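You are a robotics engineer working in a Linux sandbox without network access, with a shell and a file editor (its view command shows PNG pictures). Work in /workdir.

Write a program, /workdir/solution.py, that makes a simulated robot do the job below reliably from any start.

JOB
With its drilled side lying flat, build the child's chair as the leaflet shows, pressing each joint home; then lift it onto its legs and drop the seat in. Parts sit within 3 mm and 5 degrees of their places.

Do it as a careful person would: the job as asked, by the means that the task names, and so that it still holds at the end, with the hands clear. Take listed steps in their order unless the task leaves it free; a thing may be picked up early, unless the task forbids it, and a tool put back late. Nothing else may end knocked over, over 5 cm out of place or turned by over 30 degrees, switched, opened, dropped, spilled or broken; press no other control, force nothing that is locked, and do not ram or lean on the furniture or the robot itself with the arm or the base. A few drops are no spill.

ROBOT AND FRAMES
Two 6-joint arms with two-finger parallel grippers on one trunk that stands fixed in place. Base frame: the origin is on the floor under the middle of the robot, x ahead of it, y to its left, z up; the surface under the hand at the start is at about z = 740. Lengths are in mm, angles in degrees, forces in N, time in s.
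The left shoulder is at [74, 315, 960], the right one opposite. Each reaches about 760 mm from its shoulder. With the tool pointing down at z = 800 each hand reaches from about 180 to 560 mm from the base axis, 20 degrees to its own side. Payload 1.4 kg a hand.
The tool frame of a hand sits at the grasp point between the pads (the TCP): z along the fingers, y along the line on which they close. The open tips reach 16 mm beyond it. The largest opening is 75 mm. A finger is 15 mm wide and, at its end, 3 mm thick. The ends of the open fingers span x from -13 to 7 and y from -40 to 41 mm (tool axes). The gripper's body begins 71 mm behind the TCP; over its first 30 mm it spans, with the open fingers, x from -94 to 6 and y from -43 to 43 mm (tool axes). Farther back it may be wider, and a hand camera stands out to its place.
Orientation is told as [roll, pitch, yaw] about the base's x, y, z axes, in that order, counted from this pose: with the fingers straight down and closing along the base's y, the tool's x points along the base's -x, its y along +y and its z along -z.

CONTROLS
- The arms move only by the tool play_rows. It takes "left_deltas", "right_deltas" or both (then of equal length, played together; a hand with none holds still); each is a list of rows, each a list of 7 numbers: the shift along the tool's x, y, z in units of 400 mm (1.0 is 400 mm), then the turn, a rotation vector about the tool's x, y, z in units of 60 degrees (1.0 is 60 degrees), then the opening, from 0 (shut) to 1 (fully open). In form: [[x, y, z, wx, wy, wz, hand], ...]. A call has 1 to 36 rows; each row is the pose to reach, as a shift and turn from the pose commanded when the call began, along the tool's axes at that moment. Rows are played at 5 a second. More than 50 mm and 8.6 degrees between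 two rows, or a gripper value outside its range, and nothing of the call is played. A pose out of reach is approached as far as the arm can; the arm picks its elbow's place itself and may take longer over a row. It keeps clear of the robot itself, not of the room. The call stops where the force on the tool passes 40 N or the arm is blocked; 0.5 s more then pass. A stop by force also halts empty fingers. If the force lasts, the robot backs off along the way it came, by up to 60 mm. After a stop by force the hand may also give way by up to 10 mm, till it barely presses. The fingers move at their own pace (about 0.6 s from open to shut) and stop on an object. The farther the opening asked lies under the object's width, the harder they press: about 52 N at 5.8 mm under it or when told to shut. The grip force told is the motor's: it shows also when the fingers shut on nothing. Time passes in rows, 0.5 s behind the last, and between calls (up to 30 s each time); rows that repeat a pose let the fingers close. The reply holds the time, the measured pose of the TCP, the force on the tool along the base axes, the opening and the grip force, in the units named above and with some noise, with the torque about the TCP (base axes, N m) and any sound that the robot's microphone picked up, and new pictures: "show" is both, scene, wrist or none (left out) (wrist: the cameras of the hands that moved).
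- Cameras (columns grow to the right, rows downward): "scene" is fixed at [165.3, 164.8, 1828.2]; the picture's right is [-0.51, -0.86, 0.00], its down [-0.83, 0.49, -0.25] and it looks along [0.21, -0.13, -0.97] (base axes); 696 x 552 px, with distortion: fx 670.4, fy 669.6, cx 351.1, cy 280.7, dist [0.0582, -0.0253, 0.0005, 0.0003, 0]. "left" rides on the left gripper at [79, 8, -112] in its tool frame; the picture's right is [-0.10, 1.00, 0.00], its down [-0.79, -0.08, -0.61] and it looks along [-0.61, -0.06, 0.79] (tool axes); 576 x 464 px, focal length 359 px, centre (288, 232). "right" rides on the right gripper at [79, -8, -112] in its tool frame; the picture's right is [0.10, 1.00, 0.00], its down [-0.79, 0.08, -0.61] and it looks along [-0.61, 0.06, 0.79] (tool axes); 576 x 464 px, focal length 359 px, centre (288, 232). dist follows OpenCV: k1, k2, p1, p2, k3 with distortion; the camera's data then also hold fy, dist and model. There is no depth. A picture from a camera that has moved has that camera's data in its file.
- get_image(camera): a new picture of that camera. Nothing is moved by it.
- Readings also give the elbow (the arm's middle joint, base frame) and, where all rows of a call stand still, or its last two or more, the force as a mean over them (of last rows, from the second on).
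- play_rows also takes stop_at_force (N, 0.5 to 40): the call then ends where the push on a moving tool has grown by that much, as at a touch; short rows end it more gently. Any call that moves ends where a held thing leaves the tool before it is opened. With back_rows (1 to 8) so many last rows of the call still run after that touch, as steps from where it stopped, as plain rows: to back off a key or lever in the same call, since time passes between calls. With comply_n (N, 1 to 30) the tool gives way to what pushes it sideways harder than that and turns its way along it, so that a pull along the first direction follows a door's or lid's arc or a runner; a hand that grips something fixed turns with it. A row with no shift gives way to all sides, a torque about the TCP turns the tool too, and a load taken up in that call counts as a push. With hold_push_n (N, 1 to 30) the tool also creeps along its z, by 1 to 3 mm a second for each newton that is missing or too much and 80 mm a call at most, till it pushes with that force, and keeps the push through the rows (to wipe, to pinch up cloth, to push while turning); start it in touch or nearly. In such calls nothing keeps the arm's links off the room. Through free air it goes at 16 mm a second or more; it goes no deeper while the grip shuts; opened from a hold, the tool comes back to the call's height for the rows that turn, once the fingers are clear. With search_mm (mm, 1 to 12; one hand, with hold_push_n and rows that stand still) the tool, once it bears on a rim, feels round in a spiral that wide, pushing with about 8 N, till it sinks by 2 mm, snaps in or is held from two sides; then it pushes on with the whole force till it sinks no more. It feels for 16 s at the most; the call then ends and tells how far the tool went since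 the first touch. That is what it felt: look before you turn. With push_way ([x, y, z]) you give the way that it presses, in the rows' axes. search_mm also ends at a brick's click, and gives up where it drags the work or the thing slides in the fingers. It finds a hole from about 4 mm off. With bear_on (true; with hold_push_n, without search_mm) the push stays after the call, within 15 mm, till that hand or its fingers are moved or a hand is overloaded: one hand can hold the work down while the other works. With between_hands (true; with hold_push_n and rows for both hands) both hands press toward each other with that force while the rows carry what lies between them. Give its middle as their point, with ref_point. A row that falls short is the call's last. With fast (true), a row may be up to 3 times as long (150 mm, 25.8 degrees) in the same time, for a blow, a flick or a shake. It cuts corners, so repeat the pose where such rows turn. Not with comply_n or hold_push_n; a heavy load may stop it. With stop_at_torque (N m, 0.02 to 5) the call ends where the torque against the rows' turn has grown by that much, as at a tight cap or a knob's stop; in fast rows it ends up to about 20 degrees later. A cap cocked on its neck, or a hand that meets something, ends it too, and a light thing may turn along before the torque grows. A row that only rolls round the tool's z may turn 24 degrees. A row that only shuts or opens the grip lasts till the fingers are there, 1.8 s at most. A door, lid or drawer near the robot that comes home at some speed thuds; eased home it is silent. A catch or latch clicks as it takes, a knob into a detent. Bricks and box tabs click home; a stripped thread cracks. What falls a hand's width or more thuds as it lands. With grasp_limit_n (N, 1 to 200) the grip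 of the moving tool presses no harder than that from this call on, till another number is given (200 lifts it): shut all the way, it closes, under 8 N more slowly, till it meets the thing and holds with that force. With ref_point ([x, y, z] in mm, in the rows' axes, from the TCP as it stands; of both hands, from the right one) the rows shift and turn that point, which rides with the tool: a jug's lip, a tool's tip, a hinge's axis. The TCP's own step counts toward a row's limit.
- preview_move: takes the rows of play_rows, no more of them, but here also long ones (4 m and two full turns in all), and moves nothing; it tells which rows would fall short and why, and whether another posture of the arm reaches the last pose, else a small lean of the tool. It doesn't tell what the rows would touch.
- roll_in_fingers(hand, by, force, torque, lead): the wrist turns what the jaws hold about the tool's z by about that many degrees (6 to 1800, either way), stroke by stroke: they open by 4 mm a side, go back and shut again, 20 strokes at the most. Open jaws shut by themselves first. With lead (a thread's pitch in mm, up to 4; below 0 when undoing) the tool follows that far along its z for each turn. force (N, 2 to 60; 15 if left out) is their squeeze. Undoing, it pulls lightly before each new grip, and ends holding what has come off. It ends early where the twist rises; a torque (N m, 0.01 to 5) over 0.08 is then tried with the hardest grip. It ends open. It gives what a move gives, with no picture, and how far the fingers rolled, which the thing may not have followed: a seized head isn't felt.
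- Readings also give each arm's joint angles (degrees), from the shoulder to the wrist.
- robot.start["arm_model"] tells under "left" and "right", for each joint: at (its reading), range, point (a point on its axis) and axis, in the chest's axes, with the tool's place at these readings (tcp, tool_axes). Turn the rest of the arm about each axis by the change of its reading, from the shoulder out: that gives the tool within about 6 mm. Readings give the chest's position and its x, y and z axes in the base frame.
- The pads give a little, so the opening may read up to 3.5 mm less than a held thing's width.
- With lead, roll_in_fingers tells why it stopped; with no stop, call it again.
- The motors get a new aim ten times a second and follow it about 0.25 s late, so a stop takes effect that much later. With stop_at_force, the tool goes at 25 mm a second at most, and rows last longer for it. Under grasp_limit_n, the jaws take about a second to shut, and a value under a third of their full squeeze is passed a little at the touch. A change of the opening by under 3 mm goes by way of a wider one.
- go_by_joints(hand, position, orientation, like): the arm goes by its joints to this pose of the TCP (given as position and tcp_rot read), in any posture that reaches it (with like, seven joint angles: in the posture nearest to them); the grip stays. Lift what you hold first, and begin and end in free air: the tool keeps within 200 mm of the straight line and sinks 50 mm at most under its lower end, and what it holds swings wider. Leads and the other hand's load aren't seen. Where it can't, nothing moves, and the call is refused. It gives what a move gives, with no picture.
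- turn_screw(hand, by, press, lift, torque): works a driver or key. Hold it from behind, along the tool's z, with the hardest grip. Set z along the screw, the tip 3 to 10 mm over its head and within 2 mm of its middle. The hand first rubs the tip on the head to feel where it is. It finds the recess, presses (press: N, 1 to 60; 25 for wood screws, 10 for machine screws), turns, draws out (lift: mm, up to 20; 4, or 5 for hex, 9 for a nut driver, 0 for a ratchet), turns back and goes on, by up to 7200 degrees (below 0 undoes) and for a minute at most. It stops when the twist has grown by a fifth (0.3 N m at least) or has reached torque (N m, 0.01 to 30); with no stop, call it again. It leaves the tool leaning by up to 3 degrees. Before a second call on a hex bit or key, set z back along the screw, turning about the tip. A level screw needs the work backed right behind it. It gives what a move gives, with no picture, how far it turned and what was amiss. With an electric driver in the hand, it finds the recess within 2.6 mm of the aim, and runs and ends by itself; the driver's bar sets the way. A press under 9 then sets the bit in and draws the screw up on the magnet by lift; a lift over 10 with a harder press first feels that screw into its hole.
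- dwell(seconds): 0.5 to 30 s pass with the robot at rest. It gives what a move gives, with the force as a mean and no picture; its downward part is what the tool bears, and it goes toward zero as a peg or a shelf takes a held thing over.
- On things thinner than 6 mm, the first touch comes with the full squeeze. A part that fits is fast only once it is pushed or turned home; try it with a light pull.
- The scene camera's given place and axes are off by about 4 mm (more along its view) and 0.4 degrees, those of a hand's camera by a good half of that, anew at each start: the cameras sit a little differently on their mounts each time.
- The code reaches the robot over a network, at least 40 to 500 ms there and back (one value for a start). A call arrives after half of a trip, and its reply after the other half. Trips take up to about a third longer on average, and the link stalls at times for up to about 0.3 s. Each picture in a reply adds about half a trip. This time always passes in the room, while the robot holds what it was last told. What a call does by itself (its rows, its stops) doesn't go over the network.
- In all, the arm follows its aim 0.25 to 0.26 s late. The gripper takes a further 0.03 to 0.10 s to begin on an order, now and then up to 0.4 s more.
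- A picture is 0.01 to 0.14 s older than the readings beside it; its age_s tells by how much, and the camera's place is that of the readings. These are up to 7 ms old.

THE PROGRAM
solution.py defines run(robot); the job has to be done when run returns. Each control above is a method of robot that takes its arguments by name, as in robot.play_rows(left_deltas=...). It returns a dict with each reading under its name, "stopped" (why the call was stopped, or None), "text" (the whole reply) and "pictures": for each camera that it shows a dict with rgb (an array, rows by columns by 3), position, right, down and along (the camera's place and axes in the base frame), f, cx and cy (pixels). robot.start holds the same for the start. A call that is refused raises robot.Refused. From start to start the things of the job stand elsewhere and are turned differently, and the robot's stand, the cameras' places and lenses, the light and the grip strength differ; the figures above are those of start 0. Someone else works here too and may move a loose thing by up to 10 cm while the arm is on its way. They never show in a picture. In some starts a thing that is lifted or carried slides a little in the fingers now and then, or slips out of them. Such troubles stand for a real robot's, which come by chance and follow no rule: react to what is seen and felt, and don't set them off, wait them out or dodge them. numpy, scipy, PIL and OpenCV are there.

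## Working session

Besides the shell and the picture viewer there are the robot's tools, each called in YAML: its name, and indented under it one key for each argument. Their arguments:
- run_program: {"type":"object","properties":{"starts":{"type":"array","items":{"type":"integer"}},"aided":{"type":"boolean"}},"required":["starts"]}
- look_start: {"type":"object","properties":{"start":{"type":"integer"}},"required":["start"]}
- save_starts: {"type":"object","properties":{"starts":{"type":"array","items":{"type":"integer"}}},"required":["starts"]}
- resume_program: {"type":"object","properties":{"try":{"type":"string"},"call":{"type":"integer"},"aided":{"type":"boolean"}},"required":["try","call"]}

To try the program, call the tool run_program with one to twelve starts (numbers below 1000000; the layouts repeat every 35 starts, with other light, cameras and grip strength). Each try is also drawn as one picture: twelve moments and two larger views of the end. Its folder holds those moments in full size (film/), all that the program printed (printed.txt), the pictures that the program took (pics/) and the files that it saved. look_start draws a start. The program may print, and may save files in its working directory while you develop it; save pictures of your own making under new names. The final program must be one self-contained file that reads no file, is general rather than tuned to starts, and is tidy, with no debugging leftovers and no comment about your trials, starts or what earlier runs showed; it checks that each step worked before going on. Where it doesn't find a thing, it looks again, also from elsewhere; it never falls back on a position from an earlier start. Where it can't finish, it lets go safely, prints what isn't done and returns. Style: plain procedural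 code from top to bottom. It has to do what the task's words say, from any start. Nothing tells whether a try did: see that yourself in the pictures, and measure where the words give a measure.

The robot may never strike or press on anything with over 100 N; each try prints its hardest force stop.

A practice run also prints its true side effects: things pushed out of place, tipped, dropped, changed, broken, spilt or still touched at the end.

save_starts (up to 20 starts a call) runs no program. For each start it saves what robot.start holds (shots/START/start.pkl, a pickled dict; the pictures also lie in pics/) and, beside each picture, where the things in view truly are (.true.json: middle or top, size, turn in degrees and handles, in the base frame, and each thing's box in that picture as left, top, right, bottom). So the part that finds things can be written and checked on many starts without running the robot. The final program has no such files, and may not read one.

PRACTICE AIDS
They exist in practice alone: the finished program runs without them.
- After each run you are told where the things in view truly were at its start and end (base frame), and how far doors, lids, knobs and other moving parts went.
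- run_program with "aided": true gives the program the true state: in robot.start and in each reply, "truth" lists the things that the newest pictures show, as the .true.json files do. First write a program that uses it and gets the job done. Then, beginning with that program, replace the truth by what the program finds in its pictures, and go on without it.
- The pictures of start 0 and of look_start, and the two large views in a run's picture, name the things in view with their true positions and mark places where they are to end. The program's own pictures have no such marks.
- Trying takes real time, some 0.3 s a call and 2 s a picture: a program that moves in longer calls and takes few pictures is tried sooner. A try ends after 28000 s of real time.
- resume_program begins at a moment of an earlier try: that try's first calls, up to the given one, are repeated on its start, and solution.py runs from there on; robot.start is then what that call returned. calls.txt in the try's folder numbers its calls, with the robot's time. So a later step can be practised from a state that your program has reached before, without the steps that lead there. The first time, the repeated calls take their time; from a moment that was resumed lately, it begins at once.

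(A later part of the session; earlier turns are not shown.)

```bash
cd /workdir && cat src/d_vision.py src/d_zfind.py
```

```text
# ---------------------------------------------------------------- seeing

FINGER_EDGES = np.array([[(7, 2.93, 9.2), (7, 6.51, -10.82)], [(7, 9.23, -18.48), (7, 21.17, -46.93)],
                         [(-44.2, 1.48, -30.29), (-26.27, 0.25, -10.71)]])
SEARCH_STAGES = (((1.3, 7), (0.5, 5)), ((0.6, 5), (0.25, 4), (0.1, 3)))


def above(x, limit, softness):
    return 0.5 + 0.5 * np.tanh((x - limit) / softness)


def sorted_pixels(camera, rgb):
    """Sorts the pixels by their colour relative to the green mat's."""
    logs = np.log(cv2.GaussianBlur(rgb, (0, 0), 0.9) + 6)
    tones = np.dstack([logs.mean(2), logs[..., 0] - logs[..., 1], logs[..., 1] - logs[..., 2]])
    lens, few = LENSES[camera], tones[::3, ::3].reshape(-1, 3)
    if lens["mat"] is None:
        green = few[(few[:, 2] - few[:, 1] > 0.22) & (few[:, 2] > -0.02)]
    else:
        green = few[(np.abs(few - lens["mat"]) < (0.7, 0.05, 0.06)).all(1)]
    if len(green) > 1500 or lens["mat"] is None:
        lens["mat"] = np.r_[np.percentile(green[:, 0], 60), np.median(green[:, 1:], axis=0)]
    light, red, yellow = np.moveaxis(tones - lens["mat"].astype(np.float32), 2, 0)
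    mat = (1 - above(red, 0.085, 0.04)) * above(light, -1.05, 0.15)
    pale = above(red + yellow, 0.23, 0.06) * (1 - mat) * above(light, -0.95, 0.15)
    dark = (1 - mat) * (1 - pale) * above(-light, 0.5, 0.15)
    wood = pale * above(red + yellow, 0.37, 0.04)
    return {"rgb": rgb, "kinds": np.dstack([1 - mat, dark, pale, wood]), "green": mat * (np.abs(yellow) < 0.1)}


def make_view(camera, picture):
    view = {"camera": camera, "f": np.array([picture["f"], picture.get("fy", picture["f"])]),
            "dist": picture.get("dist", np.zeros(5)), "centre": np.array([picture["cx"], picture["cy"]]) - 0.5,
            "T": where(camera + " camera"), **sorted_pixels(camera, picture["rgb"].astype(np.float32))}
    rows, columns = view["rgb"].shape[:2]
    pixels = np.dstack(np.meshgrid(np.arange(3.5, columns, 8), np.arange(3.5, rows, 8)))
    rays = np.dstack([(pixels - view["centre"]) / view["f"], np.ones(pixels.shape[:2])])
    rays[..., :2] += (pixels - project(view, rays)) / view["f"]
    robot = present_arm("left") + present_arm("right") + [(np.eye(4), TRUNK)]
    met = np.isfinite(cast(robot, view["T"][:3, 3], rays.reshape(-1, 3) @ view["T"][:3, :3].T)[0])
    view["hidden"] = cv2.resize(grown(met.reshape(rays.shape[:2]), 1).astype(np.uint8), (columns, rows)) > 0
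    return view


def project(view, points):
    x, y = points[..., 0] / points[..., 2], points[..., 1] / points[..., 2]
    k1, k2, p1, p2, k3 = view["dist"]
    r = x * x + y * y
    s = 1 + r * (k1 + r * (k2 + r * k3)) + BELIEF["mean"][LENSES[view["camera"]]["at"]][0]
    return view["centre"] + view["f"] * np.stack([x * s + 2 * p1 * x * y + p2 * (r + 2 * x * x),
                                                  y * s + p1 * (r + 2 * y * y) + 2 * p2 * x * y], -1)


def in_picture(view, points):
    ahead = (points[..., 2] > 30) & (np.abs(points[..., :2]).max(-1) < points[..., 2])
    pixels = project(view, np.where(ahead[..., None], points, 1))
    return ahead & (pixels > 5).all(-1) & (pixels < np.array(view["rgb"].shape[1::-1]) - 6).all(-1), pixels


def sample(image, pixels):
    return cv2.remap(image, pixels.astype(np.float32), None, cv2.INTER_LINEAR, borderMode=cv2.BORDER_REPLICATE)


def cast(shapes, eye, rays):
    """For each ray: at what multiple of its length it first meets a solid, and that solid's colour."""
    depth, colour = np.full(len(rays), np.inf), np.full(len(rays), MAT)
    units = rays / np.linalg.norm(rays, axis=1)[:, None]
    for T, solids in shapes:
        local_eye = apply(inv(T), eye)
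        for s in solids:
            to = apply(T, s["middle"]) - eye
            beside = to @ to - s["radius"] ** 2
            near = np.flatnonzero(units @ to > np.sqrt(beside)) if beside > 0 else np.arange(len(rays))
            rate = (s["planes"][:, :3] @ T[:3, :3].T) @ rays[near].T + 1e-12
            t = -(s["planes"][:, :3] @ local_eye + s["planes"][:, 3])[:, None] / rate
            enter, leave = np.where(rate < 0, t, -np.inf).max(0), np.where(rate > 0, t, np.inf).min(0)
            hit = (enter < leave) & (enter > 0) & (enter < depth[near])
            depth[near[hit]], colour[near[hit]] = enter[hit], s["colour"]
    return depth, colour


def edge_points(name, eye, focal):
    """Rows of point, direction, colour and weight along the edges of a thing that face the eye."""
    rows = []
    for s in THINGS[name]["solids"]:
        if s["colour"] == OTHER:
            continue
        facing = (s["planes"][:, :3] @ eye + s["planes"][:, 3] > 0)[s["edges"][:, 2:]].sum(1)
        p, q = s["corners"][s["edges"][(facing == 1) | (facing == 2) & (len(s["planes"]) == 6), :2].T]
        length = np.linalg.norm(q - p, axis=1)
        pixels = length * focal / np.maximum(np.linalg.norm((p + q) / 2 - eye, axis=1), 120)
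        counts = (pixels / np.clip(pixels / 12, 3, 7)).astype(int) + 1
        k = np.repeat(np.arange(len(p)), counts)
        t = (np.arange(len(k)) - (np.cumsum(counts) - counts)[k] + 0.5) / counts[k]
        rows.append(np.c_[p[k] + t[:, None] * (q - p)[k], ((q - p) / length[:, None])[k], np.full(len(k), s["colour"]),
                          (np.minimum(pixels / 8, np.sqrt(pixels / 8)) / counts)[k]])
    return np.vstack(rows)


def outline(view, names):
    """The points of these things at which the picture should show a change of colour."""
    camera = where(view["camera"] + " camera")
    rows = []
    for k, name in enumerate(names):
        M = inv(camera) @ where(name)
        E = edge_points(name, inv(M)[:3, 3], view["f"][0])
        rows.append(np.c_[apply(M, E[:, :3]), E[:, 3:6] @ M[:3, :3].T, E[:, 6:], np.full(len(E), k)])
    E = np.vstack(rows)
    E = E[in_picture(view, E[:, :3])[0]]
    X = E[:, :3]
    pixels = project(view, X)
    normals = (project(view, X + E[:, 3:6]) - pixels)[:, ::-1] * (1, -1)
    normals /= np.linalg.norm(normals, axis=1)[:, None] + 1e-9
    aside = np.pad(normals, ((0, 0), (0, 1))) * X[:, 2:] / view["f"][0]
    rays = np.vstack([X + k * aside for k in (0, -3, -0.2, 0.2, 3, -6, 6)]) @ camera[:3, :3].T
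    shapes = [(where(n), THINGS[n]["solids"]) for n in bodies() if n != "room"] + present_arm("left") + present_arm("right")
    depth, colour = (a.reshape(7, -1) for a in cast(shapes, camera[:3, 3], rays))
    own = colour == E[:, 6]
    beyond = np.where(own[2], colour[3], colour[2])
    good = ((depth[0] > 1 - 0.5 / X[:, 2]) & (colour[1] == colour[2]) & (colour[3] == colour[4]) & (own[2] != own[3])
            & (colour != OTHER).all(0) & ((E[:, 6] != CARD) | (beyond == MAT)))
    normals[own[3]] *= -1
    kind = np.where(E[:, 6] == DARK, 1, np.where(beyond == CARD, 3, 2))
    found = {"X": X, "pixels": pixels, "normals": normals, "kind": kind, "weight": E[:, 7], "owner": E[:, 8].astype(int)}
    return {key: value[good] for key, value in found.items()}


def pixel_rates(view, X, ways):
    """How far points move in the picture, along the given ways, with a small motion in the camera's frame."""
    g = np.c_[ways, -(ways * X[:, :2]).sum(1) / X[:, 2]] * view["f"][0] / X[:, 2:]
    return np.c_[g, np.cross(X, g)]


def find_edges(view, pixels, normals, kind, reach):
    """How far along each normal the colour kind ends, and whether such an end was found."""
    t = np.arange(-2 * reach - 8, 2 * reach + 9) / 2
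    lines = pixels[:, None] + t[:, None] * normals[:, None]
    along, each = (normals[:, ::-1] * (1, -1))[:, None], np.arange(len(pixels))
    own = sample(view["kinds"], lines)[each, :, kind]
    rgb = np.mean([sample(view["rgb"], lines + k * along) for k in (-1.5, -0.5, 0.5, 1.5)], axis=0)
    fit = own[:, 3:-13] * (1 - own[:, 13:-3])
    slope = np.linalg.norm(rgb[:, 10:-6] - rgb[:, 6:-10], axis=2)
    slope = np.minimum(slope / (slope * (fit > 0.3) + 1e-3).max(1)[:, None], 1)
    best = (np.minimum(fit, 0.5) * (0.5 + slope) * (1 - 0.3 * (t[8:-8] / reach) ** 2)).argmax(1)
    around = rgb[each[:, None], best[:, None] + np.arange(17)]
    change = around[:, 12:15].mean(1) - around[:, 2:5].mean(1)
    steep = np.einsum("ntc,nc->nt", around[:, 4:-2] - around[:, 2:-4], change)
    steep = np.maximum(steep - 0.3 * steep.max(1)[:, None], 0)
    return t[best + 8] + steep @ np.arange(-2.5, 3, 0.5) / (steep.sum(1) + 1e-9), fit[each, best] > 0.3


def rough_match(view, line, root, unsure, stages):
    """Tries random changes of the unknowns, root @ z, and gives the z whose outline fits best."""
    some = np.argsort(RANDOM.random(len(unsure)) / np.minimum(unsure, 5) ** 2)[:220]
    X, pixels, normals, kind, owner, weight = (line[key][some] for key in ("X", "pixels", "normals", "kind", "owner", "weight"))
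    motion = root[:-3].reshape(-1, 6, root.shape[1])[owner]
    rates = np.stack([np.einsum("ni,nij->jn", pixel_rates(view, X, np.tile(way, (len(X), 1))), motion)
                      for way in np.eye(2)], -1)
    best, each = np.zeros((1, root.shape[1])), np.arange(len(X))
    for width, step in stages:
        tries = np.repeat(best, 1500 // len(best), axis=0)
        tries = np.vstack([best, tries + width * RANDOM.normal(size=tries.shape) * RANDOM.uniform(0.2, 1.3, (len(tries), 1))])
        at = pixels + np.tensordot(tries, rates, 1)
        inside, outside = (sample(view["kinds"], at + s * step * normals)[:, each, kind] for s in (-1, 1))
        best = tries[np.argsort(-(inside * (1 - outside)) @ weight)[:12]]
    return best[0]


def match(view, names):
    """Fits the unknowns to a picture. Gives the new mean and covariance, for each thing in sight the
    share of its outline that was found, and the things that took a random search. The belief is left as it was."""
    prior, cov = BELIEF["mean"].copy(), BELIEF["cov"]
    camera, lens = view["camera"] + " camera", LENSES[view["camera"]]["at"]
    result, rough = (prior, cov, {}), []
    for round_ in range(9):
        line = outline(view, names)
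        n = len(line["X"])
        if n < 6:
            break
        into, own = adjoint(inv(where(camera))), sensitivity(camera)
        G = np.vstack([into @ (sensitivity(name) - own) for name in names] + [np.eye(len(prior))[lens]])
        S = G @ cov @ G.T
        A = np.zeros((n, len(G)))
        A[np.arange(n)[:, None], 6 * line["owner"][:, None] + np.arange(6)] = pixel_rates(view, line["X"], line["normals"])
        A[:, -3:] = np.c_[((line["pixels"] - view["centre"]) * line["normals"]).sum(1), line["kind"] == 1, line["kind"] > 1]
        unsure = np.sqrt(((A @ S) * A).sum(1))
        if round_ == 0:
            reach = int(np.clip(3 * np.sort(unsure)[-4] + 2, 4, 14))
            rough = [name for k, name in enumerate(names) if (unsure[line["owner"] == k] > 5).sum() > 3]
        if rough and round_ < 2:
            values, vectors = np.linalg.eigh(S)
            values, vectors = values[values > 1e-11], vectors[:, values > 1e-11]
            z = rough_match(view, line, vectors * np.sqrt(values), unsure, SEARCH_STAGES[round_])
            BELIEF["mean"] = BELIEF["mean"] + cov @ G.T @ (vectors / np.sqrt(values)) @ z
            continue
        offsets, found = find_edges(view, line["pixels"], line["normals"], line["kind"], reach)
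        offsets -= A[:, -2:] @ BELIEF["mean"][lens][1:]
        misfit, total = offsets, offsets + A @ G @ (BELIEF["mean"] - prior)
        noise = np.hypot(0.45, 0.15 * view["f"][0] / line["X"][:, 2])
        for k in range(8):
            w = found * line["weight"] / noise ** 2 / (1 + (misfit / np.maximum(reach / 1.5 ** k, 1.5 * noise)) ** 2) ** 2
            H = A.T @ (A * w[:, None])
            gain = np.linalg.inv(np.eye(len(S)) + H @ S)
            pull = gain @ (A.T @ (w * total))
            misfit = total - A @ S @ pull
        BELIEF["mean"] = prior + cov @ G.T @ pull
        hits = found & (np.abs(misfit) < 2.5 * noise)
        result = (BELIEF["mean"], cov - cov @ G.T @ gain @ H @ G @ cov,
                  {name: np.r_[hits[line["owner"] == k], 1, 1].mean() for k, name in enumerate(names) if (line["owner"] == k).sum() >= 6})
        moved = np.percentile(np.abs(offsets - misfit), 98)
        if reach <= 4 and moved < 2:
            break
        reach = int(np.clip(2 * moved, max(reach // 2, 3), reach))
    BELIEF["mean"] = prior
    return *result, rough


def best_match(view, names):
    """Tries again where a fit that hangs on chance leaves something unexplained."""
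    fits = [match(view, names)]
    while len(fits) < 3 and any(fits[-1][2].get(name, 0) < 0.75 for name in fits[-1][3]):
        fits.append(match(view, names))
    return max(fits, key=lambda fit: sum(share - 0.5 for share in fit[2].values()))[:3]


def adopt(mean, cov):
    BELIEF.update(mean=mean, cov=(cov + cov.T) / 2)
    for thing in THINGS.values():
        thing["T"] = thing["T"] @ twist(mean[thing["at"]])
        mean[thing["at"]] = 0


def track(view, names=None):
    """Learns from the things that the picture shows about where they are expected.
    Gives the share of each one's outline that was found."""
    names, shares = names or parts_known(), {}
    while names:
        mean, cov, seen = best_match(view, names)
        shares.update(seen)
        poor = [name for name in seen if seen[name] < 0.5]
        if all(THINGS[name]["solids"] is DOWEL and THINGS[name]["parent"] not in ARMS for name in poor) and len(poor) < len(seen):
            adopt(mean, cov)
            break
        names = [name for name in seen if name not in poor]
    view["T"] = where(view["camera"] + " camera")
    for name in shares:
        THINGS[name]["suspect"] |= shares[name] < 0.15 and THINGS[name]["parent"] is None
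    trace_view(view, shares)  #DEV
    return shares


def sight_fingers(view):
    """Finds how a hand's camera sits on its mount from the outline of the fingers."""
    hand = view["camera"]
    prior, cov, at = BELIEF["mean"].copy(), BELIEF["cov"], THINGS[hand + " camera"]["at"]
    lines = np.array([(np.linspace(a, b, 12)[::s] + (0, ARMS[hand]["gap"] / 2, 0)) * (1, s, 1)
                      for s in (-1, 1) for a, b in FINGER_EDGES])
    for reach in (18, 12, 8, 5, 3, 3):
        X = apply(inv(where(hand + " camera")) @ where(hand), lines)
        pixels = project(view, X)
        normals = np.repeat((pixels[:, -1] - pixels[:, 0])[:, ::-1] * (1, -1), 12, axis=0)
        normals /= np.linalg.norm(normals, axis=1)[:, None]
        offsets, found = find_edges(view, pixels.reshape(-1, 2), normals, np.zeros(len(normals), int), reach)
        A = -pixel_rates(view, X.reshape(-1, 3), normals)[found]
        noise = np.diag(0.6 * (1 + (offsets[found] * 4 / reach) ** 2))
        gain = cov[:, at] @ A.T @ np.linalg.inv(A @ cov[at, at] @ A.T + noise)
        BELIEF["mean"] = prior + gain @ (offsets[found] + A @ BELIEF["mean"][at])
    if (found & (np.abs(offsets) < 0.7)).sum() >= 30:
        adopt(BELIEF["mean"], cov - gain @ A @ cov[at])
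        return True
    BELIEF["mean"] = prior
    return False


# ---------------------------------------------------------------- finding things

GRID = np.stack(np.meshgrid(np.arange(100, 860, 2.0), np.arange(-760, 660, 2.0), indexing="ij"), -1)


def silhouette(view, shapes):
    """Which pixels of a view the shapes cover."""
    image = np.zeros(view["rgb"].shape[:2], np.uint8)
    back = inv(view["T"])
    for T, solids in shapes:
        for s in solids:
            X = apply(back @ T, s["corners"])
            if (np.abs(X[:, :2]).max(1) > 1.1 * X[:, 2]).any():
                X = apply(back @ T, s["points"])
                X = X[np.abs(X[:, :2]).max(1) < 1.1 * X[:, 2]]
            if len(X):
                cv2.fillConvexPoly(image, cv2.convexHull(np.round(project(view, X) * 16).astype(np.int32)), 1, shift=4)
    return image


def grown(mask, cells):
    return cv2.dilate(mask.astype(np.uint8), np.ones((2 * cells + 1,) * 2)) > 0


def evidence(view, name, colour):
    """For each pixel: above 0 if it has this colour and no other thing explains it, below 0 on bare mat."""
    others = [(where(n), [s for s in THINGS[n]["solids"] if s["colour"] != OTHER and min(s["colour"], PALE) == colour])
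              for n in bodies() if not rides_on(n, name)]
    bare = cv2.erode(1 - view["kinds"][..., 0], np.ones((3, 3)))
    return -2 * bare + view["kinds"][..., colour] * ~grown(silhouette(view, others), 2)


def slice_at(view, layer, height):
    """A picture layer carried onto a level plane, and where the view sees that plane."""
    seen, pixels = in_picture(view, apply(inv(view["T"]), np.dstack([GRID, np.full(GRID.shape[:2], height)])))
    return sample(layer, pixels), seen & (sample(view["hidden"].astype(np.uint8), pixels) == 0)


def footprint(shapes, size=GRID.shape[:2], origin=GRID[0, 0]):
    """The shapes from above, drawn on a grid of 2 mm."""
    image = np.zeros(size, np.uint8)
    for T, solids in shapes:
        for s in solids:
            cells = (apply(T, s["corners"])[:, 1::-1] - origin[::-1]) / 2
            cv2.fillConvexPoly(image, cv2.convexHull(np.round(cells * 16).astype(np.int32)), 1, shift=4)
    return image > 0


def likely_poses(views, parts, rest, turn, allowed):
    """Scores and poses at which a thing may lie that rests in the pose rest, turned by up to turn."""
    corners = apply(rest, np.vstack([s["corners"] for solids, _ in parts for s in solids]))
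    maps = []
    for _, layers in parts:
        values, seen = zip(*(slice_at(view, layer, corners[:, 2].max() - 3) for view, layer in zip(views, layers)))
        maps.append(((np.array(values) * seen).sum(0) / np.maximum(np.sum(seen, axis=0), 1)).astype(np.float32))
    half = int(np.linalg.norm(corners[:, :2], axis=1).max() / 2) + 6
    best, best_yaw = np.zeros(GRID.shape[:2], np.float32), np.zeros(GRID.shape[:2])
    for yaw in np.arange(0, turn, max(3 * DEG, 3 / half)):
        score = 0
        for (solids, _), values in zip(parts, maps):
            body = footprint([(pose(rot(2, yaw)) @ rest, solids)], (2 * half + 1,) * 2, np.full(2, -2.0 * half))
            rim = grown(body, 4) & ~body
            kernel = (body / body.sum() - 0.4 * rim / rim.sum()) / len(parts)
            score = score + cv2.filter2D(values, -1, kernel.astype(np.float32)) * allowed
        best_yaw[score > best] = yaw
        best = np.maximum(best, score)
    poses, least = [], max(0.3, 0.7 * best.max())
    while best.max() > least and len(poses) < 5:
        cell = np.unravel_index(best.argmax(), best.shape)
        poses.append((best[cell], pose(rot(2, best_yaw[cell]), (*GRID[cell], 0)) @ rest))
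        best[np.linalg.norm(GRID - GRID[cell], axis=2) < 30] = 0
        best[footprint([(poses[-1][1], solids) for solids, _ in parts])] = 0
    return poses


def covered(views, parts, T):
    """The evidence that a thing covers in the views, and how many pixels that is."""
    total = np.zeros(2)
    for solids, layers in parts:
        for view, layer in zip(views, layers):
            mask = silhouette(view, [(T, solids)]) & ~view["hidden"]
            total += np.array([cv2.mean(layer, mask)[0], 1]) * cv2.countNonZero(mask)
    return total


def best_fit(views, name, rests, turn, allowed, tilt=0):
    """The pose, out of those that the rests give, in which a thing explains the views best, or None."""
    solids = [s for s in THINGS[name]["solids"] if s["colour"] != OTHER][:1 if name == "tray" else 4]
    parts = [([s for s in solids if min(s["colour"], PALE) == colour], [evidence(view, name, colour) for view in views])
             for colour in {min(s["colour"], PALE) for s in solids}]
    size = max(s["radius"] for s in solids)
    fits = []
    for rest in rests:
        for promise, T in likely_poses(views, parts, rest, turn, allowed):
            score = covered(views, parts, T)
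            for step in np.geomspace(10, 1, 250 if tilt else 120):
                v = RANDOM.normal(size=6) * (1, 1, tilt, tilt / size, tilt / size, 1 / size) * step * RANDOM.integers(0, 2, 6)
                other = pose(twist(v)[:3, :3] @ T[:3, :3], T[:3, 3] + v[:3])
                score, T = max((score, T), (covered(views, parts, other), other), key=lambda pair: pair[0][0])
            note('    cand', name, T[:3, 3], heading(T) / DEG, promise, score[0], score[0] / (score[1] + 1))  #DEV
            if score[0] > (0.3, 0.6)[len(solids) > 1] * score[1] + 10:
                fits.append((promise * score[0] ** 2 / score[1], T))
    return max(fits, key=lambda fit: fit[0])[1] if fits else None


def merged(views):
    """One scene view out of several, with the arms left out where possible."""
    shown = np.array([~view["hidden"] for view in views], np.float32)[..., None] + 1e-4
    rgb = sum(view["rgb"] * weight for view, weight in zip(views, shown)) / shown.sum(0)
    return dict(views[0], hidden=shown.max(0)[..., 0] < 1, **sorted_pixels("scene", rgb))


def mat_map(views):
    """Where any of the views shows the bare mat."""
    mat = np.zeros(GRID.shape[:2], bool)
    for view in views:
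        values, seen = slice_at(view, view["green"], TABLE)
        mat |= ~grown(~(seen & (values > 0.5)), 2)
    return grown(mat, 2)
```

```bash
cd /workdir && cat src/f_look.py src/g_handle.py
```

```text
# ---------------------------------------------------------------- looking around

JOB = {"setbacks": 0}
SURVEY = (((15, -8, 98, 78, 0, 0), (-30, -20, 112, 80, 0, 0)), ((-20, -15, 105, 80, 0, 0), (-3, -20, 112, 80, 0, 0)),
          ((-50, 0, 90, 75, 0, 0), (-20, 12, 80, 80, 0, 70)), ((-35, 12, 80, 80, 0, 70), (-25, 12, 80, 80, 0, -70)),
          ((-15, 12, 80, 80, 0, -70), (20, -15, 105, 80, 0, 0)), ((60, -25, 85, 70, 0, 0), (45, 5, 85, 75, 0, 0)),
          ((100, -25, 85, 70, 0, 0), (-100, -25, 85, 70, 0, 0)), ((0, -40, 100, 80, 0, 0), (0, -40, 100, 80, 0, 0)))


def picture(robot, camera):
    return make_view(camera, robot.get_image(camera=camera)["pictures"][camera])


def view_in(reply, camera):
    return make_view(camera, reply["pictures"][camera])


def viewpoint(hand, points, distance, way):
    """Joint readings from which a hand's camera sees the points unhindered, looking about along way."""
    target, options = np.mean(points, axis=0), []
    for _ in range(700):
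        yaw, lean, roll = RANDOM.uniform((-70, -25, -100), (70, 75, 100)) * DEG
        T, far = tool_pose((0, 0, 0), bearing(hand, target) + yaw, lean, roll), distance * RANDOM.uniform(0.95, 1.45) ** 2
        sight = T[:3, :3] @ (-0.34, 0, 0.94)
        T[:3, 3] = target - far * sight - T[:3, :3] @ camera_mount(hand)[:3, 3]
        q = inverse(hand, T)
        if leeway(q) > 6 * DEG:
            cost = np.linalg.norm(sight - way) + np.log(far) + 0.08 * np.abs(q - ARMS[hand]["q"]).sum()
            options.append((cost, T, target - far * sight))
    around = obstacles(hand)
    shapes = [(where(n), THINGS[n]["solids"]) for n in bodies()] + present_arm(PARTNER[hand])
    for _, T, eye in sorted(options, key=lambda option: option[0]):
        q = joints_for(hand, T)
        if (cast(shapes, eye, points - eye)[0] > 0.93).mean() > 0.7 and clearance(hand, q, around, 55, cargo(hand)) >= 55:
            return q
    return None


def downward(yaw, dip):
    return np.array([np.cos(yaw) * np.cos(dip), np.sin(yaw) * np.cos(dip), -np.sin(dip)])


def look_at(robot, hand, points, distance, swerve=0.0, dip=55 * DEG):
    """Takes a hand's camera to where it sees the points. Gives the view, or None."""
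    points = np.atleast_2d(points)
    q = viewpoint(hand, points, distance, downward(bearing(hand, points[0]) + swerve, dip))
    return None if q is None else view_in(travel(robot, hand, q, "wrist"), hand)


def discover(views, name, solids, rests, turn, allowed):
    """Enters a thing where the views show it, unless it is known already."""
    if name not in bodies():
        put(name, np.eye(4), np.zeros(6), solids=solids)
        T = best_fit(views, name, rests, turn, allowed)
        if T is None:
            THINGS[name]["lost"] = True
        else:
            put(name, T, lying(6, 1.5))
    return name in bodies()


def convex(mask):
    image = np.zeros(mask.shape, np.uint8)
    cv2.fillConvexPoly(image, cv2.convexHull(cv2.findNonZero(mask.astype(np.uint8))), 1)
    return image > 0


def calibrate(replies):
    """Learns from the wrist pictures of earlier replies, beginning with those that show the most."""
    shots = []
    for reply, hand in itertools.product(replies, SIDE):
        take_readings(reply)
        view = view_in(reply, hand)
        if THINGS[hand + " camera"].get("sighted", 0) < 3:
            THINGS[hand + " camera"]["sighted"] = THINGS[hand + " camera"].get("sighted", 0) + sight_fingers(view)
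        shots.append((outline(view, parts_known())["weight"].sum(), reply, view))
    for _, reply, view in sorted(shots, key=lambda shot: -shot[0]):
        take_readings(reply)
        track(view)
    take_readings(replies[-1])
    return [view for _, _, view in shots]


def plug_marks(views, name):
    """How pale a frame is at its holes: plugs show on the side that has none."""
    pale = []
    for view in views:
        seen, pixels = in_picture(view, apply(inv(view["T"]) @ where(name), np.c_[HOLES, np.full(6, 9)][None]))
        pale.extend(sample(view["kinds"], pixels)[seen & (sample(view["hidden"].astype(np.uint8), pixels) == 0), PALE])
    return np.mean(pale)


def enter_dowels(views):
    """The tray is nearly square: its dowels tell which way it lies."""
    def wood(T):
        masks = [silhouette(view, [(T @ shift(x, y, 25), DOWEL) for x, y in SOCKETS]) & ~view["hidden"] for view in views]
        return sum((view["kinds"][..., 3] * mask).sum() for view, mask in zip(views, masks)) / sum(m.sum() for m in masks)

    note('tray', [wood(where("tray") @ S) for S in turns(4)[:2]])  #DEV
    put("tray", max((where("tray") @ S for S in turns(4)[:2]), key=wood), lying(3, 1))
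    for k, (x, y) in enumerate(SOCKETS):
        put(f"dowel {k}", shift(x, y, 25), spread(0.3, 0.5), "tray", DOWEL)


def enter_room(mat):
    """Notes the table's near edge and fences off all beyond the parts that is not bare mat."""
    parts = grown(footprint([(where(n), THINGS[n]["solids"]) for n in parts_known()]), 22)
    free = ~grown(~grown(mat | parts, 8), 8)
    JOB["table"], JOB["edge"] = convex(mat), GRID[np.argmax(mat.sum(1) > 40), 0, 0]
    first = np.searchsorted(GRID[:, 0, 0], JOB["edge"] + 150)
    ends = GRID[first + np.argmin(np.vstack([free[first:-1], np.zeros(free.shape[1], bool)]), axis=0), 0, 0]
    fence = [box((ends[k:k + 35].min(), 900), (GRID[0, k, 1], GRID[0, k, 1] + 70), (TABLE, 1000))
             for k in range(0, len(ends) - 35, 35) if ends[k:k + 35].min() > JOB["edge"] + 160]
    used, foreign = GRID[0, parts.any(0), 1], GRID[0, ~free[first - 40:first + 80].all(0), 1]
    fence += [box((JOB["edge"], 900), y, (TABLE, TABLE + 70))
              for y in ((-900, max(foreign[foreign < used[0]], default=-760)), (min(foreign[foreign > used[-1]], default=660), 900))]
    put("room", np.eye(4), np.zeros(6), solids=fence)
    note('edge', JOB['edge'], [tuple(s['corners'][0, :2].astype(int).tolist()) for s in fence], fence[-2]['corners'][-1, 1])  #DEV


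def digest(start, replies):
    """Finds all parts, and the errors of the arms, from the pictures of the survey."""
    scenes = []
    for reply in [start] + replies:
        take_readings(reply)
        scenes.append(view_in(reply, "scene"))
    views = [merged(scenes)]
    for _ in range(2):
        table = convex(mat_map(views))
        for name, solids, height in (("seat", SEAT, 69), ("lower", FRAME, 9), ("upper", FRAME, 9)):
            discover(views, name, solids, [S @ shift(0, 0, TABLE + height) for S in turns(8)], np.pi / 4, table)
        if not parts_known():
            raise Mishap("no part of the chair is in sight")
        track(views[0])
        views[1:] = calibrate(replies)
        if len(parts_known()) == 3:
            break
    table = convex(mat_map(views))
    discover([v for v in views if v["camera"] != "right"], "tray", TRAY, [shift(0, 0, TABLE)], np.pi / 2, table)
    for k in (4, 5, 0, 1, 2, 3):
        rest = pose(rot(1, np.pi / 2), (0, 0, TABLE + RAIL_WIDTHS[k] / 2))
        discover([v for v in views if v["camera"] != "left"], f"rail {k}", RAILS[RAIL_WIDTHS[k]], [rest], np.pi, table)
    return views


def survey(robot):
    """Looks at the table from several sides, and from further ones if something is missing."""
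    begin_belief(robot.start)
    for offset in (0, 12, -12):
        replies = []
        for joints in SURVEY:
            rows = {hand: list(rows_along(hand, [ARMS[hand]["aim"], (q + offset * np.eye(6)[0]) * DEG], 44))
                    for hand, q in zip(SIDE, joints)}
            replies.append(play(robot, {hand: aims + aims[-1:] for hand, aims in rows.items()}, "both"))
        DEV['survey'] = replies; _pk.dump((robot.start, replies), open('survey.pkl', 'wb'))  #DEV
        views = digest(robot.start, replies)
        missing = [name for name, thing in THINGS.items() if thing["lost"]]
        if not missing:
            break
    else:
        raise Mishap("not found: " + ", ".join(missing))
    conclude(views)


def conclude(views):
    note('plugs', plug_marks(views, "lower"), plug_marks(views, "upper"))  #DEV
    if plug_marks(views, "lower") > plug_marks(views, "upper"):
        THINGS["lower"], THINGS["upper"] = THINGS["upper"], THINGS["lower"]
    for k in range(6):
        relabel(f"rail {k}", pose(rot(0, np.pi * (where(f"rail {k}")[0, 2] > 0))))
    enter_dowels([view for view in views if view["camera"] == "left"])
    enter_room(mat_map(views))
    put("seat stand", where("seat"), np.zeros(6), solids=SEAT_STAND)


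def sees(view, name):
    return track(view).get(name, 0) >= 0.5


def look_from_above(robot, point, distance, swerve=0.0):
    """A view of a point from the nearer hand that can have one."""
    for hand in sorted(SIDE, key=lambda hand: np.linalg.norm(point - shoulder(hand))):
        park(robot, PARTNER[hand])
        view = look_at(robot, hand, point + 20 * UP, distance, swerve, 65 * DEG)
        if view:
            return view
    return picture(robot, "scene")


def ways_to_lie(name):
    """The poses in which a thing may rest, how far it may be turned from these, and its symmetries."""
    solids = THINGS[name]["solids"]
    if solids is DOWEL or name.startswith("rail"):
        rests = [pose(rot(1, np.pi / 2)) @ S for S in turns(4)[:2]] if name.startswith("rail") else [pose(rot(1, np.pi / 2)), np.eye(4)]
        return ([shift(0, 0, TABLE - apply(T, solids[0]["corners"])[:, 2].min()) @ T for T in rests], np.pi,
                [np.eye(4), pose(rot(0, np.pi))])
    if solids is TRAY:
        return [shift(0, 0, TABLE)], np.pi / 2, turns(4)
    return [S @ shift(0, 0, TABLE + (69 if solids is SEAT else 9)) for S in turns(8)], np.pi / 4, turns(1)


def find_again(robot, name, scene):
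    """Looks for a loose thing, first about where it was, then all over the table."""
    last, (rests, turn, symmetries) = where(name), ways_to_lie(name)
    views, allowed = [scene], grown(JOB["table"], 20)
    for radius, swerve in ((160, 0), (300, 0.8), (1500, -0.8)):
        views.append(look_from_above(robot, last[:3, 3], 300, swerve))
        track(views[-1])
        T = best_fit(views, name, rests, turn, allowed & (np.linalg.norm(GRID - last[:2, 3], axis=2) < radius))
        if T is not None:
            put(name, min((T @ S for S in symmetries), key=lambda T: apart(T, last)[1]), lying(4, 2))
            found = sees(look_from_above(robot, T[:3, 3], 230, -swerve), name)
            note('found again', name, found, last[:3, 3], where(name)[:3, 3], truth(name))  #DEV
            if found:
                return
            allowed &= np.linalg.norm(GRID - T[:2, 3], axis=2) > 15
            THINGS[name]["lost"] = True


def review(robot):
    """Looks over the table with the arms out of the way, and finds what is no longer where it was."""
    for hand in SIDE:
        park(robot, hand)
    loose = [name for name in parts_known() if THINGS[name]["parent"] is None]
    for name in loose:
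        loosen(name, lying(3, 1))
    scene = picture(robot, "scene")
    shares = track(scene)
    for name in loose:
        THINGS[name]["lost"] = THINGS[name]["suspect"] or shares.get(name, 1) < 0.5
    for name in sorted((name for name in THINGS if THINGS[name]["lost"]), key=lambda name: -THINGS[name]["solids"][0]["radius"]):
        find_again(robot, name, scene)


# ---------------------------------------------------------------- choosing a grasp

WOOD = 5.4e-6
SPARE = 17
NO_PLAN = {"cost": np.inf}


def cheapest_first(options):
    return sorted((option for option in options if option[0] < np.inf), key=lambda option: option[0])


def strain(hand, T):
    """A cost that grows as a pose nears the end of the arm's reach."""
    free = leeway(inverse(hand, inv(THINGS[hand + " base"]["T"]) @ T) - BELIEF["mean"][ARMS[hand]["at"]][:6])
    return np.inf if free < 3 * DEG else max(0, 1 - free / (25 * DEG)) ** 2


def crowding(hand, T, around, opening):
    """A cost that grows as the arm comes near the obstacles."""
    room = clearance(hand, joints_for(hand, T), around, 22, opening=opening)
    return np.inf if room < 8 else 2 * (1 - room / 22) ** 2


def exits(T):
    """Directions in which open fingers may leave a grasp: back along the tool, or more upward."""
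    ways = np.array([up * UP - (1 - up) * T[:3, 2] for up in (0, 0.3, 0.6, 1)])
    return ways / np.linalg.norm(ways, axis=1)[:, None]


def way_out(hand, T, distance):
    around, options = obstacles(hand, partner=False), []
    for k, way in enumerate(exits(T)):
        poses = [shift(*way * s) @ T for s in np.linspace(0, distance, 5)[1:]]
        costs = [min(strain(hand, P) + 4 * crowding(hand, P, around, ARMS[hand]["opening"]), 20) for P in poses]
        options.append((0.1 * k + np.mean(costs), way))
    return cheapest_first(options)[0][1]


def clear_of_arm(hand, name, T, tool):
    links = arm_shapes(hand, inverse(hand, tool), 0)[1:4]
    return gap_between(placed(links), placed([(T @ S, solids) for S, solids in cargo(name)]), 20) >= 20


def choose(hands, name, grasps, stations, rise):
    """The best way to hold a thing at each of several stations and to raise it there. A grasp is a cost,
    a tool pose in the thing's frame and a width; a station lists costs and poses that would do for the thing."""
    options, load = [], placed(cargo(name))
    for hand, (cost, G, width) in itertools.product(hands, grasps):
        ranked, cost = [], cost + 0.5 * JOB["setbacks"] * RANDOM.random()
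        for station in stations:
            reached = []
            for c, T in cheapest_first((c + strain(hand, T @ G), T) for c, T in station):
                away = (shift(*way * 50) @ T @ G for way in exits(T @ G))
                tools = [T @ G, shift(0, 0, rise) @ T @ G, next((P for P in away if strain(hand, P) < 1), None)]
                reached.append((np.inf if tools[2] is None else c + strain(hand, tools[1]), T, tools))
            ranked.append(cheapest_first(reached))
            if not ranked[-1]:
                break
        else:
            if gap_between(placed([(G, LINKS[6])]), load, 8) >= 8 and gap_between(placed(fingers(G, width + SPARE)), load, 5) >= 5:
                options.append((cost + sum(poses[0][0] for poses in ranked), ranked,
                                {"name": name, "cost": cost, "hand": hand, "G": G, "width": width, "poses": []}))
    best, around = NO_PLAN, {hand: obstacles(hand, name, False) for hand in hands}
    for bound, ranked, plan in cheapest_first(options):
        for poses in ranked:
            bound -= poses[0][0]
            least, chosen = best["cost"] - bound, None
            for cost, T, tools in poses:
                for P, share in zip(tools, (1, 0.5, 0.5)):
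                    if cost < least:
                        cost += share * crowding(plan["hand"], P, around[plan["hand"]], plan["width"] + SPARE)
                if cost < least and clear_of_arm(plan["hand"], name, T, tools[0]):
                    least, chosen = cost, T
            if chosen is None:
                break
            bound += least
            plan["poses"].append(chosen)
        else:
            best = dict(plan, cost=bound)
    return best


def heft(carrier):
    """The centre of mass and the weight of the wood that rides on a hand or a part."""
    pieces = [(apply(T, s["middle"]), np.ptp(s["corners"], axis=0).prod() * WOOD) for T, solids in cargo(carrier) for s in solids]
    centres, weights = zip(*pieces)
    return np.average(centres, axis=0, weights=weights), sum(weights)


def free_spots(name, spots, gap):
    """Those of the poses at which a thing rests safely on the table, this far from all else and with nothing over it."""
    around, load, centre = obstacles("right", name, False), cargo(name), heft(name)[0]
    ring = np.array([S[:2, 0] * 50 for S in turns(8)])
    for T in spots:
        cells = np.clip((apply(T, centre)[:2] + ring - GRID[0, 0]) / 2, 0, np.array(GRID.shape[:2]) - 1).astype(int)
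        if JOB["table"][tuple(cells.T)].all() and all(
                gap_between(placed([(shift(0, 0, z) @ T @ S, s) for S, s in load]), around, gap) >= gap for z in (0, 45)):
            yield T


# ---------------------------------------------------------------- handling


def support_of(name):
    """The thing on the table that carries this one."""
    while THINGS[name]["parent"] in THINGS:
        name = THINGS[name]["parent"]
    return name


def missed(name):
    THINGS[support_of(name)]["suspect"] = True
    return Mishap(f"{name} is not where it was")


def grasp(robot, plan):
    """Takes hold of a thing as planned. Gives the hand."""
    if plan is NO_PLAN:
        raise Mishap("no arm gets at the part")
    name, hand, G, width = (plan[key] for key in ("name", "hand", "G", "width"))
    note('plan', name, hand, float(plan["cost"]), G[:3, 2], G[:3, 3], *[(joints_for(hand, T @ G) / DEG).round() for T in plan["poses"]])  #DEV
    arm = ARMS[hand]
    park(robot, PARTNER[hand])
    arm["opening"] = min(width + SPARE, 75)
    way = way_out(hand, where(name) @ G, 50)
    reply = travel(robot, hand, joints_for(hand, shift(*way * 50) @ where(name) @ G), "wrist")
    loosen(support_of(name), lying(3, 1))
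    if not sees(view_in(reply, hand), name):
        raise missed(name)
    if not sees(view_in(ease(robot, hand, shift(*way * min(3 * width, 38)) @ where(name) @ G, "wrist", 0.8), hand), name):
        raise missed(name)
    note('doubt', doubt(name, hand, apply(where(name), G[:3, 3])))  #DEV
    if doubt(name, hand, apply(where(name), G[:3, 3])).max() > 2:
        track(picture(robot, "scene"))
        note('doubt2', doubt(name, hand, apply(where(name), G[:3, 3])))  #DEV
        if doubt(name, hand, apply(where(name), G[:3, 3])).max() > 2 and not JOB["setbacks"]:
            raise missed(name)
    for _ in range(3):
        ease(robot, hand, where(name) @ G, learn=0.4)
        if not 1.2 + width / 20 < apart(where(hand), where(name) @ G)[0] < 7:
            break
    if apart(where(hand), where(name) @ G)[0] > 5:
        raise missed(name)
    set_jaws(robot, hand, 0)
    note('grasped', name, arm['gap'], truth(name))  #DEV
    if not width - 4.5 < arm["gap"] < width + 3:
        raise missed(name)
    arm.update({"holds": name, "width": arm["gap"], "empty bias": arm["bias"], "source": (THINGS[name]["parent"], THINGS[name]["T"])})
    attach(name, hand)
    loosen(name, spread((0.4, 1.2, 0.4), 1.5), where(hand))
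    return hand


def check_hold(hand, view):
    """Feels whether the hand still holds its thing, and sees how that sits in the fingers."""
    name = ARMS[hand]["holds"]
    if ARMS[hand]["gap"] < ARMS[hand]["width"] - 3:
        raise Mishap(f"{name} has slipped out of the fingers")
    shares = track(view)
    if shares.get(name, 1) < 0.6:
        loosen(name, spread((6, 0.5, 6), (2, 7, 2)), where(hand))
        note('SLID', name)  #DEV
        shares = track(view)
    return shares


def lift(robot, hand, height):
    """Raises what a hand holds, drawing it out first if something overhangs it."""
    name = ARMS[hand]["holds"]
    ARMS[hand]["burden"] = heft(hand)
    if name.startswith("rail"):
        draws = [shift(-s, 0, 2) for s in range(0, 80, 8)]
        clear = next(free_spots(name, [D @ where(name) for D in draws], 5), where(name))
        if apart(clear, where(name))[0] > 5:
            ease(robot, hand, clear @ inv(THINGS[name]["T"]))
    check_hold(hand, view_in(glide(robot, hand, shift(0, 0, height) @ where(hand), "wrist", 8), hand))
    note('lifted', truth(name), where(hand)[:3, 3], ARMS[hand]['force'], ARMS[hand]['burden'])  #DEV


def release(robot, hand, onto):
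    """Lets go of a thing that now rests on another, or on the table, and draws back."""
    arm = ARMS[hand]
    name, heavy = arm["holds"], arm["burden"][1] > 1.5
    attach(name, onto)
    arm.update(holds=None, burden=(np.zeros(3), 0.0), bias=arm["empty bias"])
    if heavy:
        ease(robot, hand, where(hand))
    set_jaws(robot, hand, arm["width"] + SPARE + 1)
    loosen(name, spread(1, 1))
    return draw_back(robot, hand)


def draw_back(robot, hand):
    return glide(robot, hand, shift(*way_out(hand, where(hand), 50) * 50) @ where(hand), "wrist", 9)


def holding_at(hand, base, S):
    """The tool's pose at which what it holds has the pose S in the frame of base."""
    return where(base) @ S @ inv(THINGS[ARMS[hand]["holds"]]["T"])


def offsets(name, base, S, points):
    """How far points of a thing are from where the pose S in the frame of base has them."""
    return apply(inv(where(base)) @ where(name), points) - apply(S, points)


def bring_near(robot, hand, base, S, watched=None):
    """Carries what a hand holds to the pose S in the frame of base. Gives the camera that watches these points of it."""
    name, watcher = ARMS[hand]["holds"], None
    reply = travel(robot, hand, joints_for(hand, holding_at(hand, base, S)), "wrist")
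    loosen(name, spread((2.5, 0.3, 2.5), (0.5, 1.5, 0.5)), where(hand))
    loosen(support_of(base), lying(3, 1))
    shares = check_hold(hand, view_in(reply, hand))
    if watched is not None:
        points = apply(where(name), watched)
        view = look_at(robot, PARTNER[hand], points, 190 + np.ptp(points, axis=0).max() / 2, dip=35 * DEG) or picture(robot, "scene")
        watcher = view["camera"]
        shares.update(check_hold(hand, view))
    if shares.get(base, 1) < 0.4:
        raise missed(base)
    return watcher


def line_up(robot, hand, base, S, tips, watcher, axes=(0, 1)):
    """Moves what a hand holds till its points tips are seen where the pose S has them, along these axes of base."""
    name = ARMS[hand]["holds"]
    for k in range(5):
        check_hold(hand, view_in(ease(robot, hand, holding_at(hand, base, S), "wrist", 0.7), hand))
        if watcher:
            check_hold(hand, picture(robot, watcher))
        note('look', offsets(name, base, S, tips).ravel(), doubt(name, base, apply(where(name), tips[0])), truth(name), truth(base))  #DEV
        if np.linalg.norm(offsets(name, base, S, tips)[:, axes], axis=1).max() < 0.9 + 0.15 * k:
            return


def mate(robot, hand, base, S, tips, depth, watched=None):
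    """Lowers what a hand holds to the pose S in the frame of base. Its points tips engage this far above that."""
    name = ARMS[hand]["holds"]
    watcher = bring_near(robot, hand, base, shift(0, 0, depth + 22) @ S, watched)
    for _ in range(4):
        line_up(robot, hand, base, shift(0, 0, depth + 5) @ S, tips, watcher)
        left = depth + 5
        for height in (depth - 11, -2, -5):
            ease(robot, hand, holding_at(hand, base, shift(0, 0, max(height, left - 18)) @ S), pace=5)
            left = offsets(name, base, S, tips)[:, 2].mean()
            note('entered', offsets(name, base, S, tips).ravel(), truth(name))  #DEV
            if left < 2:
                return
            if left > depth - 1:
                break
    raise Mishap(f"{name} does not go home")


def snap_home(robot, hand, point, forces):
    """Presses harder and harder till a joint is heard to snap."""
    for force in forces:
        if not HEARD:
            press(robot, hand, point, force)
    return bool(HEARD)


def set_down(robot, hand, T):
    """Lays what a hand holds on the table at the pose T."""
    name = ARMS[hand]["holds"]
    reply = travel(robot, hand, joints_for(hand, holding_at(hand, None, shift(0, 0, 38) @ T)), "wrist")
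    loosen(name, spread((2.5, 0.3, 2.5), 2), where(hand))
    check_hold(hand, view_in(reply, hand))
    note('hover', untwist(inv(T) @ where(name)) / spread(1, 1), truth(name))  #DEV
    ease(robot, hand, holding_at(hand, None, shift(0, 0, 20) @ T), learn=0.7)
    ease(robot, hand, holding_at(hand, None, T))
    note('down', untwist(inv(T) @ where(name)) / spread(1, 1), truth(name))  #DEV
    reply = release(robot, hand, None)
    put(name, T, lying(4, 2))
    if not sees(view_in(reply, hand), name):
        raise missed(name)


def carry(robot, plan, T):
    hand = grasp(robot, plan)
    lift(robot, hand, 40)
    set_down(robot, hand, T)
```

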